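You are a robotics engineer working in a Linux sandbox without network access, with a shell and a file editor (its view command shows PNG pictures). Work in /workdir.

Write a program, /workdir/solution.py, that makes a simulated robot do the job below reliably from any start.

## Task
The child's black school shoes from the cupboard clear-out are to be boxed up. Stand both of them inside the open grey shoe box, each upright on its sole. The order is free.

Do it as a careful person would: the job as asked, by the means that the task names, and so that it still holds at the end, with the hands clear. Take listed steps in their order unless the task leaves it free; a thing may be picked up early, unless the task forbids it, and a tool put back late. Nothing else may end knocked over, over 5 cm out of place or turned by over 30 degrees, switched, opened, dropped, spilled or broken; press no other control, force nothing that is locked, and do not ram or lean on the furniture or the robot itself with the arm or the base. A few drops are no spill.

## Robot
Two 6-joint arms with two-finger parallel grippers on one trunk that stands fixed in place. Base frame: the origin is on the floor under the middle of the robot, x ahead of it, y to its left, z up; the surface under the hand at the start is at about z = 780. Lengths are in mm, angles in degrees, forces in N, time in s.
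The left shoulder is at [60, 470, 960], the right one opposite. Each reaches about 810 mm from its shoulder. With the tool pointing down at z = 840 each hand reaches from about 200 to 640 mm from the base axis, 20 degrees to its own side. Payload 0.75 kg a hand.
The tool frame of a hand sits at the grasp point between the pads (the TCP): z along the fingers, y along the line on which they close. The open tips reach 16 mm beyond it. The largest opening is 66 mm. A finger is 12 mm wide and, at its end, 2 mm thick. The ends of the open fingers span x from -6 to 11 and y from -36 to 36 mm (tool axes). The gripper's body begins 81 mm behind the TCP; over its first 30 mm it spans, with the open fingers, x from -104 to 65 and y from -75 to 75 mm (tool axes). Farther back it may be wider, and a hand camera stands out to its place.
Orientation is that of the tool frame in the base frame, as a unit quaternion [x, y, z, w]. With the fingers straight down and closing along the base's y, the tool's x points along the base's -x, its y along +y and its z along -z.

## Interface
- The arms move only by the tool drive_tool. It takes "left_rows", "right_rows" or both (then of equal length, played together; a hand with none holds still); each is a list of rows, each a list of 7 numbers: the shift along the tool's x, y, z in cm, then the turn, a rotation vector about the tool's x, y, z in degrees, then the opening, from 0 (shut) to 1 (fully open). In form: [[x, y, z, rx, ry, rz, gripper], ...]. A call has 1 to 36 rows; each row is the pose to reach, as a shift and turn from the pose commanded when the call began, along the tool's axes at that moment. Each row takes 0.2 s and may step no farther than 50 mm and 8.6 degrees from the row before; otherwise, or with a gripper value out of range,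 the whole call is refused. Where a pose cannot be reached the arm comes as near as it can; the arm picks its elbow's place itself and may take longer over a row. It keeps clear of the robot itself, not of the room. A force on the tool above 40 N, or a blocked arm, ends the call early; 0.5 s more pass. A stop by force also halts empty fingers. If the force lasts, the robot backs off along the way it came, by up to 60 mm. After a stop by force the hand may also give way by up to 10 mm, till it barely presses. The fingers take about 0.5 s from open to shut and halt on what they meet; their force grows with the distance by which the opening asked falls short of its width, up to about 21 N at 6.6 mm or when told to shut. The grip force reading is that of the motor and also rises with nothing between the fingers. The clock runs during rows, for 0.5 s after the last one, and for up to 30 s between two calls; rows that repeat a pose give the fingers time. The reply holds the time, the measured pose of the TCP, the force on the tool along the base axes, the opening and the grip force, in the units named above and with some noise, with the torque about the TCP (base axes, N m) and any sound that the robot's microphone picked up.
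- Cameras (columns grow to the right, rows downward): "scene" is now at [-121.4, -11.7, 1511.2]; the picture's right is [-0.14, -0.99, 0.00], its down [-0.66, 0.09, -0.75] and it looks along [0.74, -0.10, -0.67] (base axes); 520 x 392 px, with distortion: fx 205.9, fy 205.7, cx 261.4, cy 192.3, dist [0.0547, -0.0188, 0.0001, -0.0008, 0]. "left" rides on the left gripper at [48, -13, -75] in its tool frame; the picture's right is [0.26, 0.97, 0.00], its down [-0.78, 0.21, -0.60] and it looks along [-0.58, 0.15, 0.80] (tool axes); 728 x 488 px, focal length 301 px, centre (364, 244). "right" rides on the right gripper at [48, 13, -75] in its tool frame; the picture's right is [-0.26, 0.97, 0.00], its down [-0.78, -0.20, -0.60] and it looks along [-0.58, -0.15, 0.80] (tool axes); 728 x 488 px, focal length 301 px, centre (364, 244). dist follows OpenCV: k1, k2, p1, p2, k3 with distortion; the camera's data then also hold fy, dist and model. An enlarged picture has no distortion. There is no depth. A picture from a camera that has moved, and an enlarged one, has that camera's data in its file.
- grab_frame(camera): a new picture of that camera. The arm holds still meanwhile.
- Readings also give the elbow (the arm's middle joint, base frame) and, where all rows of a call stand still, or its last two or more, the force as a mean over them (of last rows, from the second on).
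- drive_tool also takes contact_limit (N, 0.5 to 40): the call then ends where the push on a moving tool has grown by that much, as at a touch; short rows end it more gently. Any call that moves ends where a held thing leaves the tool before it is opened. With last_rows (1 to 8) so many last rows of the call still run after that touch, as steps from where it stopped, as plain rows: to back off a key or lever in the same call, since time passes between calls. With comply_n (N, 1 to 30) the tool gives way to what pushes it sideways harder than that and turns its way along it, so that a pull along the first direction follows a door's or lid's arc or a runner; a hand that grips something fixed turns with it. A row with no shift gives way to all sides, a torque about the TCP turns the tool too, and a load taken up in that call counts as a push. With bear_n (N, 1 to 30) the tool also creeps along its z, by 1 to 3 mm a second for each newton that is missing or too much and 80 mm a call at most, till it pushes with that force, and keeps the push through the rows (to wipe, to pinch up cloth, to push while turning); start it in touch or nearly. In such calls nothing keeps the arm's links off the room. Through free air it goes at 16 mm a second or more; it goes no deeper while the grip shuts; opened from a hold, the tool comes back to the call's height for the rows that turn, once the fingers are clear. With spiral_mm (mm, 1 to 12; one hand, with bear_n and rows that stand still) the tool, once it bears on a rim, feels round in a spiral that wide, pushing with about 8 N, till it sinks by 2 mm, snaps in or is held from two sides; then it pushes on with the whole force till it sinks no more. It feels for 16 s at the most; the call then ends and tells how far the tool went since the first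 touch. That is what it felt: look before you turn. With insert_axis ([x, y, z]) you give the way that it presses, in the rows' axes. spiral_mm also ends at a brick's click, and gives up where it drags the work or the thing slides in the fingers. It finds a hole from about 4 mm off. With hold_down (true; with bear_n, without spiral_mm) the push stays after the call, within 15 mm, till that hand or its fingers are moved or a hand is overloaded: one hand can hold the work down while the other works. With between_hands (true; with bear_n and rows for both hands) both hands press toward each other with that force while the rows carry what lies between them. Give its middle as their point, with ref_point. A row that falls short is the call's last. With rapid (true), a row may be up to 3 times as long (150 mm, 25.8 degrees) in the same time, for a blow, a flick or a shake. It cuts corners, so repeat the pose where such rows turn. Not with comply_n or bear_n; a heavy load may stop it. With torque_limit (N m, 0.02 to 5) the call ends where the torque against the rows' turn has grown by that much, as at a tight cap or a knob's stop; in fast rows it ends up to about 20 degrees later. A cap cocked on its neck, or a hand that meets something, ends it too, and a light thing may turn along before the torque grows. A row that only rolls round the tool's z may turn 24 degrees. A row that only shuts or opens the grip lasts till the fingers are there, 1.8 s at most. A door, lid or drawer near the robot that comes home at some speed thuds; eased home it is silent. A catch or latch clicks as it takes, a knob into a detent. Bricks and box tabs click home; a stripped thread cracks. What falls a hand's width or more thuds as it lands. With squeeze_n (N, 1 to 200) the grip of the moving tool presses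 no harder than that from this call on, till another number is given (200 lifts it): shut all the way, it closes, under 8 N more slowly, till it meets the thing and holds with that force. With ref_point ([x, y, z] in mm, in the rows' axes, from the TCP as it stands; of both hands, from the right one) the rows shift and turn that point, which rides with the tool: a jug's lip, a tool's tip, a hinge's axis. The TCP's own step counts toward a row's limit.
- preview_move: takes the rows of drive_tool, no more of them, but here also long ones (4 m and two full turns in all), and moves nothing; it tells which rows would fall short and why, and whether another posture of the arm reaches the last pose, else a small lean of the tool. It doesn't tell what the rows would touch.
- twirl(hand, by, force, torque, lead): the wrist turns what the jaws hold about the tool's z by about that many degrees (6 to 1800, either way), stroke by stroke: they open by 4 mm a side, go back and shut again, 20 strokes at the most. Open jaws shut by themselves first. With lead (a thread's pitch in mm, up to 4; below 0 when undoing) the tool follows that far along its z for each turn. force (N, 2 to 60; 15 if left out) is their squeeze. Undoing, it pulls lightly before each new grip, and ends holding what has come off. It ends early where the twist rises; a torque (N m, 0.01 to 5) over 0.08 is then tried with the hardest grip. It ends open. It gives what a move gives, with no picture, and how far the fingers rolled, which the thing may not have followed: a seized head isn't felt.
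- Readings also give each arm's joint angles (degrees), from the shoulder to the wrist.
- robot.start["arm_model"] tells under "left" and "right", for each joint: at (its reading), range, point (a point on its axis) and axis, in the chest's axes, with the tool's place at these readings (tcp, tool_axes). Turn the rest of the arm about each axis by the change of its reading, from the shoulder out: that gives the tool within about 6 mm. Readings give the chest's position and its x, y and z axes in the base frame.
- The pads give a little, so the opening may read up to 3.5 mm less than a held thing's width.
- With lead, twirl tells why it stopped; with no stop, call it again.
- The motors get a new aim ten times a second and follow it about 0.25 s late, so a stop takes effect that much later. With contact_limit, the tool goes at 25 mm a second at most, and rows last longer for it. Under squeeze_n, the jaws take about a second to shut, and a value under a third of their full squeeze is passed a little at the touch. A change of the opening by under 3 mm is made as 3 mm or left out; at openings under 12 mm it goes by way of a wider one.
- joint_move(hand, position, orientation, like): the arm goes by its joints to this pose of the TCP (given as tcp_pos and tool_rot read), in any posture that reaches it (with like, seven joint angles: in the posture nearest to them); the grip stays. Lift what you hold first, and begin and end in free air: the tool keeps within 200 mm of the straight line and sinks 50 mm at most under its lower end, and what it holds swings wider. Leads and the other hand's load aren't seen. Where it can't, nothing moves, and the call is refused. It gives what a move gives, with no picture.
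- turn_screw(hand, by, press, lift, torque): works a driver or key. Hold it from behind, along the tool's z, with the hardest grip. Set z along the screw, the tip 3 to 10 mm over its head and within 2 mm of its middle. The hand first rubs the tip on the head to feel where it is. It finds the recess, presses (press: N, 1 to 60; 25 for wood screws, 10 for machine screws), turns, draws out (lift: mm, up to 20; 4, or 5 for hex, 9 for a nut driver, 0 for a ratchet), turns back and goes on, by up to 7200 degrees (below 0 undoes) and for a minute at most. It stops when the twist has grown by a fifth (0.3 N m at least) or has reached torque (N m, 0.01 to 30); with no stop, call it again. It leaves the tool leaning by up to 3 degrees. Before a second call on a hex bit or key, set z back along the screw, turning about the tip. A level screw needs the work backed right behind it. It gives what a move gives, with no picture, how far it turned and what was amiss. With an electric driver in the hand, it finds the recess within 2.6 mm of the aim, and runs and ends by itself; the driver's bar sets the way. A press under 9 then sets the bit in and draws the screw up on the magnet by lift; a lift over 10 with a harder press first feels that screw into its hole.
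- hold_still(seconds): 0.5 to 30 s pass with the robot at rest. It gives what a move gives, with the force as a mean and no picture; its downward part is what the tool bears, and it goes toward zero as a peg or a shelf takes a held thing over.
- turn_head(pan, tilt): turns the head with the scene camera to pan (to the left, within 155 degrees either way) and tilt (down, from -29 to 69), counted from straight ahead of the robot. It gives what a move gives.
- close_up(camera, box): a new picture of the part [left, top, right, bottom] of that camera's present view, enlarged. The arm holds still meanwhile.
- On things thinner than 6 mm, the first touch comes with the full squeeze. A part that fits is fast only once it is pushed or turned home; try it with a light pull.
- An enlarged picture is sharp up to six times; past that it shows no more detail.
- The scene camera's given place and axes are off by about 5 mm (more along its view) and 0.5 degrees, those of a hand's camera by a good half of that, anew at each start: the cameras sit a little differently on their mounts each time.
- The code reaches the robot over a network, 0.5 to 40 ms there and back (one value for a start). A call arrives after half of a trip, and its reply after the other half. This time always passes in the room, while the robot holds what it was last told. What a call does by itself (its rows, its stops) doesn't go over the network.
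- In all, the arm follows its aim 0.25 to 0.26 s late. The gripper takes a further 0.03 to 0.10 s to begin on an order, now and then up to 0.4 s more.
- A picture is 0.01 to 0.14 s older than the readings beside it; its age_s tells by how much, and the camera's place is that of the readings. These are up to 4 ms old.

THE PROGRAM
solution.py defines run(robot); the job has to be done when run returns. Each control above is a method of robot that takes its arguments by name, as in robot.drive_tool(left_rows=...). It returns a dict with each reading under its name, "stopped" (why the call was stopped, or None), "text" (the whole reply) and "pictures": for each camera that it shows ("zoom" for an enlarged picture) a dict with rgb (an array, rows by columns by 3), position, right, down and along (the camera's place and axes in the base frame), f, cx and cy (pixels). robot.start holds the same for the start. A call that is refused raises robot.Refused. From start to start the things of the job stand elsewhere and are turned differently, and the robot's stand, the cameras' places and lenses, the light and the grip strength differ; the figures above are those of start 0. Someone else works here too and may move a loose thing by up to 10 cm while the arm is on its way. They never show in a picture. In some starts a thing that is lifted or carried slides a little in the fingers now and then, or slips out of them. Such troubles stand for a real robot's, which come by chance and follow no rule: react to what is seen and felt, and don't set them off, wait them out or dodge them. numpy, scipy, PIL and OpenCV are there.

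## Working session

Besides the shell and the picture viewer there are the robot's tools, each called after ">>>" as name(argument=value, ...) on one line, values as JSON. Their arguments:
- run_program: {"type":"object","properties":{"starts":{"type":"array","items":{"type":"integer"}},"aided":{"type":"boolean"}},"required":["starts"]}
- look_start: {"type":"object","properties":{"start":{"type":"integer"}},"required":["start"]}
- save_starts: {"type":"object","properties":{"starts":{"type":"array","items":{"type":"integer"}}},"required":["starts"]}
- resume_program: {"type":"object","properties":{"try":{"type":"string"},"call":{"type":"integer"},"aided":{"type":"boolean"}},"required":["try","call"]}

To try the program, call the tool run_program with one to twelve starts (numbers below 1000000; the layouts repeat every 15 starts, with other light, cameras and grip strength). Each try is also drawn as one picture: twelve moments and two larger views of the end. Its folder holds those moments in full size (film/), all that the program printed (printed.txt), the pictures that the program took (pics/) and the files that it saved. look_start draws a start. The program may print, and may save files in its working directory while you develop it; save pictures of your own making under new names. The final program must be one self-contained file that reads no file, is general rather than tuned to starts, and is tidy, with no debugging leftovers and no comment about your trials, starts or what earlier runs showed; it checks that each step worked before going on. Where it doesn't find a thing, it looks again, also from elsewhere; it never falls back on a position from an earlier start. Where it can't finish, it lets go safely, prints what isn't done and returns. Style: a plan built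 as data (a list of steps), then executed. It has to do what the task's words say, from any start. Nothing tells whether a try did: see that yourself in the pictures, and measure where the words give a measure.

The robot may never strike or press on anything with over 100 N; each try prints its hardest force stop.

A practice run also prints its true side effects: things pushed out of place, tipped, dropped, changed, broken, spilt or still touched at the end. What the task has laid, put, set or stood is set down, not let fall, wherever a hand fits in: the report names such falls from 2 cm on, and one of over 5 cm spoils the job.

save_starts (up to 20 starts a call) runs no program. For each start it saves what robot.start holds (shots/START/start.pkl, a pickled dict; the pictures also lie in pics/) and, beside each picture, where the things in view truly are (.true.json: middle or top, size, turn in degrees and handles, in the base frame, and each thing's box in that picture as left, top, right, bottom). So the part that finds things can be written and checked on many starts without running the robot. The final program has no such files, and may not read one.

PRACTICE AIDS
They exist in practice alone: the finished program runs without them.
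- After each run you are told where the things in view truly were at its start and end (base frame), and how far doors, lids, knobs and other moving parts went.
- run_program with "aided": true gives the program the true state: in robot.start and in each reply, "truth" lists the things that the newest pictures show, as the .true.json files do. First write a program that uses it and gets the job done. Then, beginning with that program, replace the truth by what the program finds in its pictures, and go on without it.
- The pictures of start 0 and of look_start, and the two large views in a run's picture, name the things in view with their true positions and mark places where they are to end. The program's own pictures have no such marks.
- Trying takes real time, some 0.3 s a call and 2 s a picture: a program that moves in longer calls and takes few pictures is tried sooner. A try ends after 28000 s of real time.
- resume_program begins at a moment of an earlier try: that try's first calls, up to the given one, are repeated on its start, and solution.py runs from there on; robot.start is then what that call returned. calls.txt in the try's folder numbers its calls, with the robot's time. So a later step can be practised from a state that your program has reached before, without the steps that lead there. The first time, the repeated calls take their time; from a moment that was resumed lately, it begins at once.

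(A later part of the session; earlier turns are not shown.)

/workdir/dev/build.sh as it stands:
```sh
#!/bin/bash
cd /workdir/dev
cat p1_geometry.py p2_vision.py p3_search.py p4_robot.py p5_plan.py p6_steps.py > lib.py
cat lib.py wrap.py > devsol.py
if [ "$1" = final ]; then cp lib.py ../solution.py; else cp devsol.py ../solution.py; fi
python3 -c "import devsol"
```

```bash
cd /workdir/dev; cat p6_steps.py; cat wrap.py show.py
```

```text
# ---------------------------------------------------------------- looking

# Parts of the bench for the head's enlarged pictures: middle and half size.
AREAS = [((390, -40), (220, 370)), ((390, 270), (220, 270)), ((390, -420), (220, 270))]
LOOKOUTS = {"left": (330, 250, 1100), "right": (330, -350, 1100)}


def nudged(tool):
    return [tool @ pose(rotation=turn(x, y)) for x, y in ((0, 0), (4, 0), (-4, 0), (0, 4), (0, -4))]


def settle_on_support(shoe, box):
    """Takes a shoe that seems to stand nearly level on the bench, or in the box, as standing exactly so."""
    shoe.frame.attach(None)
    where = shoe.frame.pose
    inside = outside_by(BOX_INNER, place(inverse(box.frame.pose), where[:3, 3])) < 0
    support = BENCH_Z + BOX_FLOOR * inside
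    if tilt_of(where) < 5 and abs(where[2, 3] - support) < 8:
        shoe.frame.own = standing(*where[:2, 3], yaw_of(where), support)
    shoe.frame.attach(box.frame if inside else None)


class Scene:
    """What is known about the box, the shoes and the bench, and the ways to look at them."""

    def __init__(self, robot, arms):
        self.arms, self.camera = arms, SceneCamera(robot, arms)
        self.box, self.shoes = Box(Frame(np.eye(4))), []
        self.bench = bare_bench(self.camera.whole)

    @property
    def things(self):
        return [self.box, *self.shoes]

    def area_view(self, middle, half):
        return self.camera.view(rectangle(half, BENCH_Z + 40) + (*middle, 0))

    def close_view(self, *things):
        corners = [rectangle(BOX_OUTER, z) for z in (0, BOX_HEIGHT)]
        return self.camera.view(np.vstack([place(thing.frame.pose, np.vstack(corners) if thing is self.box
                                                 else SHOE_RINGS[thing.foot].reshape(-1, 3)) for thing in things]), 8)

    def find_box(self, view, viewer):
        """Looks for the box where it was and then anywhere; viewer tells how far off the camera may be."""
        known = self.box.frame.own
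        guesses = [guess @ pose(rotation=turn(z=180 * (guess[0, :2] @ known[0, :2] < 0))) for guess in box_guesses(view)]
        return best_fit([view], [self.box], {self.box.frame: SOUGHT, **viewer}, [known, *guesses],
                        others=self.shoes) >= CONVINCING

    def find_shoes(self, views, remembered):
        """Adds the missing shoes that the pictures show, first where they were and then anywhere."""
        for shoe in remembered:
            if all(found.foot != shoe.foot for found in self.shoes) and best_fit(
                    views, [shoe], {shoe.frame: UNSTEADY}, others=self.things) >= CONVINCING + 0.1:
                self.shoes.append(shoe)
        for guess in shoe_guesses(views) if len(self.shoes) < 2 else ():
            feet = [foot for foot in SHOE_RINGS if all(shoe.foot != foot for shoe in self.shoes)]
            if feet and not any(within(shoe.frame.pose, guess, 45, 180) for shoe in self.shoes):
                shoe = identify_shoe(views, guess, feet, self.things)
                if shoe and not any(within(other.frame.pose, shoe.frame.pose, 45, 180) for other in self.shoes):
                    self.shoes.append(shoe)
        for shoe in self.shoes:
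            settle_on_support(shoe, self.box)

    def lookouts(self, box_found):
        """Places from which a hand's camera sees into the box, or a side of the bench."""
        if box_found:
            over = [self.box.frame.pose @ standing(0, 0, way, 270) @ POINT_DOWN @ pose((40, 0, 0)) for way in (90, -90)]
            yield min(((arm, tool) for arm, tool in product(self.arms, over) if abs(arm.roll(tool)) < ROLL_LIMIT),
                      key=lambda option: option[0].overreach(option[1]))
        for arm in self.arms:
            yield arm, pose(LOOKOUTS[arm.hand]) @ POINT_DOWN

    def survey(self):
        """Finds the box and both shoes with the head's camera, and with the hands' cameras if that is not enough."""
        remembered, self.shoes = self.shoes, []
        views = [self.area_view(*area) for area in AREAS]
        box_found = self.find_box(views[0], {self.camera.frame: SCENE_CAMERA})
        self.find_shoes(views, remembered)
        for arm, lookout in self.lookouts(box_found):
            if box_found and len(self.shoes) == 2:
                return
            arm.travel(lookout, opening=FULL_OPENING)
            view = arm.view()
            if box_found:
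                best_fit([view], [self.box], {arm.tool: TOOL}, nudged(arm.tool.own), others=self.shoes)
            box_found = box_found or self.find_box(view, {arm.tool: TOOL})
            self.find_shoes([view], remembered)
            arm.park()
        if not box_found:
            raise Setback("the box was not found")

    def sight_shoe(self, arm, shoe):
        """Finds a standing shoe in the hand's picture, and with it where the tool truly is."""
        score = best_fit([arm.view()], [shoe], {arm.tool: TOOL, shoe.frame: KNOWN}, nudged(arm.tool.own),
                         others=self.things)
        if score < CONVINCING:
            raise Setback("the shoe is not where it should be")

    def sight_load(self, arm, shoe):
        """Finds how the shoe hangs in the fingers, and returns the pictures."""
        if arm.width < LEAST_HELD_WIDTH:
            raise Setback("the shoe slipped out of the fingers")
        views = [arm.view(), self.close_view(shoe, self.box)]
        pinch = shoe.frame.parent
        toe_down = np.sign(shoe.frame.own[1, 1]) * -1
        droops = [pinch.own] + [pose(rotation=turn(y=toe_down * angle)) for angle in (15, 30, 45, 60)]
        if best_fit(views, [shoe], {pinch: PINCH, arm.tool: TOOL}, droops, others=self.things) < CONVINCING:
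            raise Setback("the shoe can't be made out in the fingers")
        return views

    def sight_goal(self, arm, shoe):
        """Finds the held shoe, the box and what is in it in the same pictures, so that their errors cancel."""
        views = self.sight_load(arm, shoe)
        if not self.find_box(views[1], {}):
            raise Setback("the box is not where it should be")
        boxed = [other for other in self.shoes if other.frame.parent is self.box.frame]
        spreads = {arm.tool: TOOL, shoe.frame.parent: PINCH, **{thing.frame: KNOWN for thing in [self.box, *boxed]}}
        best_fit(views, [self.box, shoe, *boxed], spreads, nudged(arm.tool.own), others=self.things)
        return boxed


# ---------------------------------------------------------------- doing

CARRY_Z = 1030.0
ROUNDS = 7


def present_grip(arm, shoe):
    """The upright tool's pose relative to the place on which the held shoe will come to stand.

    A shoe that hangs toe down turns level in the fingers as it is set down; one that leans sideways lands as it hangs.
    """
    held = inverse(arm.tool.pose) @ shoe.frame.pose
    droop = np.degrees(np.arctan2(held[2, 0], held[0, 0]))
    held = POINT_DOWN @ pose(rotation=turn(y=wrap(2 * droop) / 2)) @ held
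    return inverse(standing(*held[:2, 3], yaw_of(held), sole_of(shoe, held)[:, 2].min())) @ POINT_DOWN


def require_arrival(stopped):
    if stopped:
        raise Setback(stopped)


class Job:
    """Plans the work and carries out its steps; each action checks its own result."""

    def __init__(self, robot):
        self.arms = [Arm(robot, hand) for hand in PARKING]
        for arm in self.arms:
            arm.park()
        self.scene = Scene(robot, self.arms)
        self.failures = []          # the first steps of the transfers that went wrong
        self.under_way = None       # the first step of the present transfer
        self.origin = None          # where the held shoe stood

    def plan(self):
        self.scene.survey()
        return make_plan(self.scene, self.arms, self.failures)

    def execute(self, plan):
        for step in plan:
            if step.action == "reach":
                self.under_way = step
            getattr(self, step.action)(step.arm, step.shoe, step.target)

    def reach(self, arm, shoe, grip):
        require_arrival(arm.travel(shifted(shoe.frame.pose @ grip, z=110), opening=APPROACH_OPENING))
        self.scene.sight_shoe(arm, shoe)
        arm.descend(shoe.frame.pose @ grip, 42)
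        self.scene.sight_shoe(arm, shoe)

    def pinch(self, arm, shoe, grip):
        arm.descend(shoe.frame.pose @ grip, 0)
        arm.set_fingers(0)
        if not LEAST_HELD_WIDTH < arm.width < GREATEST_HELD_WIDTH:
            raise Setback("the fingers did not close on the shoe's wall")
        self.origin = shoe.frame.pose
        if best_fit([arm.view()], [shoe], {shoe.frame: UNSTEADY}, others=self.scene.things) < CONVINCING:
            raise Setback("the shoe is not in the fingers as it should be")
        shoe.frame.attach(Frame(np.eye(4), arm.tool))

    def lift(self, arm, shoe, _):
        require_arrival(arm.move(at_height(arm.tool.pose, CARRY_Z + 10), step=25))
        self.scene.sight_load(arm, shoe)

    def carry(self, arm, shoe, goal):
        require_arrival(self.carry_over(arm, shoe, goal.pose))

    def lower(self, arm, shoe, goal):
        target = self.line_up(arm, shoe, goal)
        hanging = arm.tool.pose[2, 3] - sole_of(shoe)[:, 2].min()
        arm.descend(target, RIM_Z + 20 + hanging - target[2, 3])
        for height in (75, 22):
            target = self.line_up(arm, shoe, goal)
            arm.descend(target, height)
        arm.touch_down(target)
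        if arm.width < LEAST_HELD_WIDTH or arm.tool.pose[2, 3] > target[2, 3] + 12:
            raise Setback("the shoe did not come to rest where it should")

    def release(self, arm, shoe, goal):
        self.let_go(arm, shoe)
        require_arrival(arm.move(shifted(arm.tool.pose, z=120), step=25))
        scene = self.scene
        views = [arm.view(), scene.close_view(shoe, scene.box)]
        best_fit(views, [scene.box], {arm.tool: TOOL, scene.box.frame: KNOWN}, others=scene.things)
        score = best_fit(views, [shoe], {shoe.frame: UNSTEADY, arm.tool: TOOL}, others=scene.things)
        settle_on_support(shoe, scene.box)
        if score < CONVINCING or not (is_boxed(shoe, scene.box) if goal.parent else tilt_of(shoe.frame.pose) < 8):
            raise Setback("the shoe does not stand as it should")

    def park(self, arm, *_):
        require_arrival(arm.park())

    def line_up(self, arm, shoe, goal):
        """Looks afresh, and returns the tool's pose at which the held shoe stands in the best place at the goal."""
        boxed = self.scene.sight_goal(arm, shoe)
        if goal.parent and boxed:
            goal.own, _ = roomiest(SHOE_RINGS[shoe.foot][0], goal.own, sole_of(boxed[0], boxed[0].frame.own))
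        target = goal.pose @ present_grip(arm, shoe)
        if arm.overreach(target) > 45 or abs(arm.roll(target)) > ROLL_LIMIT + 8:
            raise Setback("the goal is out of reach")
        if not goal.parent and outside_by(BOX_OUTER, place(inverse(self.scene.box.frame.pose),
                                                           sole_of(shoe, goal.pose))).min() < 8:
            raise Setback("the box is in the way")
        if arm.tool.pose[2, 3] < CARRY_Z - 25 and not within(at_height(target, 0), at_height(arm.tool.pose, 0), 35, 30):
            raise Setback("the goal has moved")
        return target

    def carry_over(self, arm, shoe, where):
        """Takes the held shoe over a place without swinging it toward the things at the back of the bench."""
        start, end = (at_height(tool, CARRY_Z) for tool in (arm.tool.pose, where @ present_grip(arm, shoe)))
        sole = place(inverse(arm.tool.pose), sole_of(shoe))
        back = clear_up_to(self.scene.box, np.vstack([place(start, sole), place(end, sole)]))
        way = [arm.between(start, end, share) for share in np.linspace(0, 1, 5)]
        return arm.move(*(shifted(tool, x=min(back - place(tool, sole)[:, 0].max(), 0)) for tool in way[1:]), exactly=True)

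    def let_go(self, arm, shoe):
        where = arm.tool.pose @ inverse(present_grip(arm, shoe))
        shoe.frame = Frame(standing(*where[:2, 3], yaw_of(where)))
        settle_on_support(shoe, self.scene.box)
        arm.set_fingers(RELEASE_OPENING)

    def put_back(self, arm, shoe):
        """Sets a held shoe down where it was taken from, or on the nearest free place."""
        arm.move(at_height(arm.tool.pose, CARRY_Z + 10), step=25)
        self.carry_over(arm, shoe, self.origin)
        self.scene.find_box(self.scene.area_view(*AREAS[0]), {})
        where, grip = self.origin, present_grip(arm, shoe)
        if not is_free(shoe, where, self.scene, 5):
            where = min((spot for spot in free_places(shoe, self.scene)
                         if effort(arm, shoe, spot, grip, self.scene.box) < RELAY_EFFORT),
                        key=lambda spot: np.linalg.norm((spot - self.origin)[:2] * (50, 50, 0, 1)), default=where)
            self.carry_over(arm, shoe, where)
        with suppress(Setback):
            arm.descend(where @ grip, 22)
            arm.touch_down(where @ grip)

    def recover(self):
        """Leaves both hands empty and out of the way."""
        if self.under_way:
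            self.failures.append(self.under_way)
        for arm in self.arms:
            for shoe in self.scene.shoes:
                if shoe.frame.rides_on(arm.tool):
                    if arm.width > LEAST_HELD_WIDTH:
                        self.put_back(arm, shoe)
                    self.let_go(arm, shoe)
            if arm.opening < RELEASE_OPENING:
                arm.set_fingers(RELEASE_OPENING)
            arm.park()
        self.under_way = None

    def shoes_boxed(self):
        return sum(is_boxed(shoe, self.scene.box) for shoe in self.scene.shoes)


def run(robot):
    job = Job(robot)
    for _ in range(ROUNDS):
        try:
            plan = job.plan()
            if not plan:
                break
            job.execute(plan)
        except (Setback, robot.Refused) as setback:
            print(f"Setback: {setback}")
            job.recover()
    missing = 2 - job.shoes_boxed()
    print(f"Not done: {missing} of the two shoes not seen standing in the box." if missing
          else "Both shoes stand in the box.")


# ======== development only ========
import pickle as _pickle, time as _time, traceback as _tb, sys as _sys
_OUT, _LOG, _IMS, _TRUTH = [], [], [], {}
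np.set_printoptions(suppress=True, precision=1)
def _say(*a): _OUT.append(' '.join(str(np.round(x, 2)) if isinstance(x, (float, np.floating)) else str(x) for x in a))
def _caller(k=2):
    f = _sys._getframe(k); names = []
    while f and len(names) < 4:
        n = f.f_code.co_name
        if n in ('execute', 'run', '_run'): break
        if not n.startswith(('_', '<')): names.append(n)
        f = f.f_back
    return '/'.join(names[::-1])
class _Proxy:
    def __init__(s, r): s._r = r; s.start = r.start; s.Refused = r.Refused; _LOG.append(('start', '', {}, r.start)); s._note(r.start)
    def _note(s, r):
        if r.get('truth'): _TRUTH['last'] = r['truth']
    def __getattr__(s, name):
        def _call(**kw):
            r = getattr(s._r, name)(**kw); _LOG.append((name, _caller(), kw, r)); s._note(r)
            if name == 'drive_tool':
                h = 'left' if 'left_rows' in kw else 'right'
                _say(f'  #{len(_LOG)-1} t={r["t"]}', _caller(), h, len(kw[h + '_rows']), np.array(r[h + '_tcp_pos']), 'F', r[h + '_wrist_force'], 'w', r[h + '_grip_width'], r[h + '_finger_force'], kw.get('contact_limit', ''), (r['stopped'] or '')[:75], *[f'{k}: {v}' for k, v in r.items() if 'sound' in k or 'hear' in k])
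            return r
        return _call
_view_init = View.__init__
def _vi(s, picture, *a): _view_init(s, picture, *a); s.rgb = picture['rgb']; s.n = len(_LOG) - 1
View.__init__ = _vi
def _draw(v, shapes, others, text):
    im = np.ascontiguousarray((255 * (v.rgb[:, :, ::-1] / 255.) ** .6).astype(np.uint8))
    im[v.free == 0] = im[v.free == 0] // 4 * 3 + np.array([40, 0, 40], np.uint8)
    for sh in shapes:
        f = match_edges(v, sh, [*shapes, *others], 3.0)
        for p, g in zip(v.project(f.points), f.strengths * np.exp(-.5 * (f.offsets / 1.2) ** 2)):
            cv2.circle(im, tuple(np.round(p).astype(int)), 1, (0, int(255 * g), int(255 * (1 - g))), -1)
    cv2.putText(im, text, (4, 16), 0, .55, (0, 255, 255), 2)
    return im
def _p(M): return f'{M[:3,3]} yaw {yaw_of(M):.1f} tilt {tilt_of(M):.1f}'
_best_fit = best_fit
_DRAWN = {}
def best_fit(views, shapes, spreads, guesses=(), reaches=WIDE_FIT, others=()):
    before = {f: f.pose for f in spreads}; t = _time.process_time()
    score = _best_fit(views, shapes, spreads, guesses, reaches, others)
    who = _caller()
    if 'identify' not in who or score > .45:
        _say('   FIT', who, [v.n for v in views], type(shapes[0]).__name__, getattr(shapes[0], 'foot', ''), score, [round(float(agreement([v], sh, [*shapes, *others])), 2) for sh in shapes for v in views], _p(shapes[0].frame.pose), '| d', *[np.r_[difference(f.pose, b)[:3, 3], turn_of(difference(f.pose, b))] for f, b in before.items() if 'find_box' not in who and 'identify' not in who], '%.1fs' % (_time.process_time() - t))
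    if 'identify' not in who:
        for v in views: _DRAWN[v.n] = _draw(v, shapes + [o for o in others if o not in shapes], others, f'{v.n} {who[-40:]} {score:.2f}')
    return score
def _truth():
    T = _TRUTH.get('last', []); b = [t for t in T if t['name'] == 'shoe box' and 'centre' in t]
    for t in T:
        if t['name'] == 'school shoe':
            rel = inverse(standing(*b[0]['centre'][:2], b[0]['yaw'], 0)) @ standing(*t['centre'][:2], t['yaw'], 0) if b else np.eye(4)
            _say('      truth', t['centre'], t['yaw'], t['tilt'], t['foot_top_z'], 'in box', rel[:2, 3], round(yaw_of(rel)), b and (b[0]['centre'][:2], b[0]['yaw']))
def _wrap(cls, name):
    f = getattr(cls, name)
    def _g(s, *a):
        _say('==', name, *[x.hand if isinstance(x, Arm) else x.foot if isinstance(x, Shoe) else _p(x.own) if isinstance(x, Frame) else _p(x @ POINT_DOWN) if isinstance(x, np.ndarray) else '' for x in a])
        try: return f(s, *a)
        except Setback as e: _say('!!!! SETBACK', e); raise
        finally:
            for sh in s.scene.shoes:
                rel = inverse(s.scene.box.frame.pose) @ sh.frame.pose
                if name == 'plan' or any(sh is x for x in a): _say('      belief', sh.foot, _p(sh.frame.pose), 'in box', _p(rel))
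            if name != 'park': _truth()
    setattr(cls, name, _g)
for _n in ('plan', 'reach', 'pinch', 'lift', 'carry', 'line_up', 'lower', 'release', 'park', 'recover'): _wrap(Job, _n)
_run = run
def run(robot):
    try: _run(_Proxy(robot))
    except Exception: _say(_tb.format_exc()); print(_tb.format_exc()[-600:])
    finally:
        open('out.txt', 'w').write('\n'.join(_OUT) + '\n')
        _pickle.dump([(n, t, kw, {**r, 'pictures': {c: {k: v for k, v in p.items() if k != 'rgb'} for c, p in r.get('pictures', {}).items()}}) for n, t, kw, r in _LOG], open('log.pkl', 'wb'))
        _pickle.dump({k: cv2.imencode('.jpg', v, [cv2.IMWRITE_JPEG_QUALITY, 80])[1] for k, v in _DRAWN.items()}, open('drawn.pkl', 'wb'))
import sys,pickle,cv2,numpy as np
d=pickle.load(open(sys.argv[1]+'/drawn.pkl','rb')); ks=sorted(d)
if len(sys.argv)>2: lo,hi=int(sys.argv[2]),int(sys.argv[3]); ks=[k for k in ks if lo<=k<=hi]
ims=[cv2.imdecode(d[k],1) for k in ks][:16]
cols=4 if len(ims)>9 else 3 if len(ims)>4 else 2; w=1920//cols if cols>2 else 728; h=w*3//4
out=np.zeros((-(-len(ims)//cols)*h,cols*w,3),np.uint8)
for k,i in enumerate(ims):
    i=cv2.resize(i,(w,min(h,round(i.shape[0]*w/i.shape[1]))),interpolation=cv2.INTER_AREA); out[k//cols*h:k//cols*h+i.shape[0],k%cols*w:k%cols*w+w]=i
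cv2.imwrite('/workdir/dev/a.png',out); print(ks)
```

```bash
cd /workdir/dev; sed -i 's/toe_down = np.sign(shoe.frame.own\[1, 1\]) \* -1/toe_down = np.sign(shoe.frame.own[1, 1])/' p6_steps.py; grep -n toe_down p6_steps.py; ./build.sh
```

```text
108:        toe_down = np.sign(shoe.frame.own[1, 1])
109:        droops = [pinch.own] + [pose(rotation=turn(y=toe_down * angle)) for angle in (15, 30, 45, 60)]
```

>>> run_program(starts=[4,14,2,1,9,3], aided=true)

```text
start 4: the program ran to its end; ended at 96 s after 90 calls; force stops 0; side effects: none; picture: runs/009_start4/film.png
truly, at the start (base frame, mm): school shoe middle [360.0, 220.0, 815.0], turned -98.0 degrees; shoe box top [335.0, -68.0, 784.0], turned 89.0 degrees; school shoe middle [314.0, -428.0, 815.0], turned -137.0 degrees; trainer middle [595.0, -346.0, 836.0], turned 179.0 degrees; shoe box middle [335.0, -68.0, 838.0], turned 89.0 degrees; trainer middle [595.0, -459.0, 836.0], turned -178.0 degrees; keep box middle [740.0, -115.0, 865.0], turned -90.0 degrees; smooth leather loafer middle [600.0, -591.0, 823.0], turned 179.0 degrees
truly, at the end (base frame, mm): school shoe middle [310.0, -30.0, 819.0], turned -107.0 degrees; school shoe middle [377.0, -108.0, 819.0], turned -97.0 degrees
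Both shoes stand in the box.

start 14: the program ran to its end; ended at 143 s after 117 calls; force stops 0; side effects: none; picture: runs/009_start14/film.png
truly, at the start (base frame, mm): school shoe middle [386.0, 205.0, 815.0], turned -124.0 degrees; shoe box top [374.0, -62.0, 784.0], turned -16.0 degrees; school shoe middle [355.0, -424.0, 815.0], turned 64.0 degrees; shoe box middle [374.0, -62.0, 838.0], turned -16.0 degrees; trainer middle [645.0, -396.0, 836.0], turned 179.0 degrees; trainer middle [645.0, -509.0, 836.0], turned -178.0 degrees; keep box middle [790.0, -165.0, 865.0], turned -90.0 degrees
truly, at the end (base frame, mm): school shoe middle [326.0, -78.0, 819.0], turned -33.0 degrees; school shoe middle [428.0, -39.0, 819.0], turned -25.0 degrees
Setback: stopped in row 8 (right hand): the held thing left the tool; the commanded pose is now the measured one
 402, in best_fit
    fit(views, shapes, spreads, reaches, others)
    ~~~^^^^^^^^^^^^^^^^^^^^^^^^^^^^^^^^^^^^^^^^^
  File "solution.py", line 372, in fit
    slopes, strengths = np.vstack(slopes), np.concatenate(strengths)
                        ~~~~~~~~~^^^^^^^^
    return _nx.concatenate(arrs, 0, dtype=dtype, casting=casting)
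           ~~~~~~~~~~~~~~~^^^^^^^^^^^^^^^^^^^^^^^^^^^^^^^^^^^^^^^
ValueError: need at least one array to concatenate

start 2: the program ran to its end; ended at 155 s after 135 calls; force stops 0; side effects: none; picture: runs/009_start2/film.png
truly, at the start (base frame, mm): school shoe middle [396.0, 269.0, 815.0], turned -115.0 degrees; shoe box top [388.0, -149.0, 784.0], turned -173.0 degrees; school shoe middle [341.0, -446.0, 815.0], turned -160.0 degrees; shoe box middle [388.0, -149.0, 838.0], turned -173.0 degrees; trainer middle [645.0, -396.0, 836.0], turned 179.0 degrees; trainer middle [645.0, -509.0, 836.0], turned -178.0 degrees; keep box middle [790.0, -165.0, 865.0], turned -90.0 degrees; smooth leather loafer middle [650.0, -641.0, 823.0], turned 179.0 degrees
truly, at the end (base frame, mm): school shoe middle [417.0, -99.0, 819.0], turned 0.0 degrees; shoe box top [393.0, -145.0, 784.0], turned -173.0 degrees; school shoe middle [363.0, -177.0, 819.0], turned 176.0 degrees
Both shoes stand in the box.

start 1: the program ran to its end; ended at 107 s after 95 calls; force stops 0; side effects: none; picture: runs/009_start1/film.png
truly, at the start (base frame, mm): school shoe middle [422.0, 288.0, 815.0], turned -54.0 degrees; shoe box top [431.0, -8.0, 784.0], turned -3.0 degrees; school shoe middle [435.0, -348.0, 815.0], turned 90.0 degrees; shoe box middle [431.0, -8.0, 838.0], turned -3.0 degrees; trainer middle [695.0, -346.0, 836.0], turned 179.0 degrees; trainer middle [695.0, -459.0, 836.0], turned -178.0 degrees
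truly, at the end (base frame, mm): school shoe middle [466.0, 26.0, 819.0], turned -10.0 degrees; shoe box top [431.0, -8.0, 784.0], turned -3.0 degrees; school shoe middle [388.0, -44.0, 819.0], turned 169.0 degrees
 402, in best_fit
    fit(views, shapes, spreads, reaches, others)
    ~~~^^^^^^^^^^^^^^^^^^^^^^^^^^^^^^^^^^^^^^^^^
  File "solution.py", line 372, in fit
    slopes, strengths = np.vstack(slopes), np.concatenate(strengths)
                        ~~~~~~~~~^^^^^^^^
    return _nx.concatenate(arrs, 0, dtype=dtype, casting=casting)
           ~~~~~~~~~~~~~~~^^^^^^^^^^^^^^^^^^^^^^^^^^^^^^^^^^^^^^^
ValueError: need at least one array to concatenate

start 9: the program ran to its end; ended at 170 s after 145 calls; force stops 0; side effects: none; picture: runs/009_start9/film.png
truly, at the start (base frame, mm): school shoe middle [345.0, 307.0, 815.0], turned -21.0 degrees; shoe box top [407.0, 14.0, 784.0], turned -105.0 degrees; school shoe middle [360.0, -391.0, 815.0], turned 151.0 degrees; shoe box middle [407.0, 14.0, 838.0], turned -105.0 degrees; trainer middle [645.0, -296.0, 836.0], turned 179.0 degrees
truly, at the end (base frame, mm): school shoe middle [376.0, 67.0, 819.0], turned 69.0 degrees; shoe box top [412.0, 25.0, 784.0], turned -105.0 degrees; school shoe middle [443.0, -35.0, 819.0], turned 75.0 degrees
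Setback: the shoe is not where it should be
Setback: stopped in row 8 (left hand): the held thing left the tool; the commanded pose is now the measured one
Setback: stopped in row 9 (right hand): the held thing left the tool; the commanded pose is now the measured one
Both shoes stand in the box.

start 3: the program ran to its end; ended at 264 s after 219 calls; force stops 1, the hardest at 40 N; side effects: none; picture: runs/009_start3/film.png
truly, at the start (base frame, mm): school shoe middle [534.0, 212.0, 815.0], turned 95.0 degrees; shoe box top [420.0, -52.0, 784.0], turned -7.0 degrees; school shoe middle [383.0, -509.0, 815.0], turned -75.0 degrees; shoe box middle [420.0, -52.0, 838.0], turned -7.0 degrees; trainer middle [695.0, -396.0, 836.0], turned 179.0 degrees; trainer middle [695.0, -509.0, 836.0], turned -178.0 degrees; keep box middle [840.0, -165.0, 865.0], turned -90.0 degrees; smooth leather loafer middle [700.0, -641.0, 823.0], turned 179.0 degrees
truly, at the end (base frame, mm): school shoe middle [394.0, -78.0, 819.0], turned -25.0 degrees; school shoe middle [457.0, -17.0, 819.0], turned -14.0 degrees
Setback: stopped in row 9 (right hand): the held thing left the tool; the commanded pose is now the measured one
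Setback: the shoe can't be made out in the fingers
Setback: the shoe can't be made out in the fingers
Setback: the shoe does not stand as it should
 402, in best_fit
    fit(views, shapes, spreads, reaches, others)
    ~~~^^^^^^^^^^^^^^^^^^^^^^^^^^^^^^^^^^^^^^^^^
  File "solution.py", line 372, in fit
    slopes, strengths = np.vstack(slopes), np.concatenate(strengths)
                        ~~~~~~~~~^^^^^^^^
    return _nx.concatenate(arrs, 0, dtype=dtype, casting=casting)
           ~~~~~~~~~~~~~~~^^^^^^^^^^^^^^^^^^^^^^^^^^^^^^^^^^^^^^^
ValueError: need at least one array to concatenate
```

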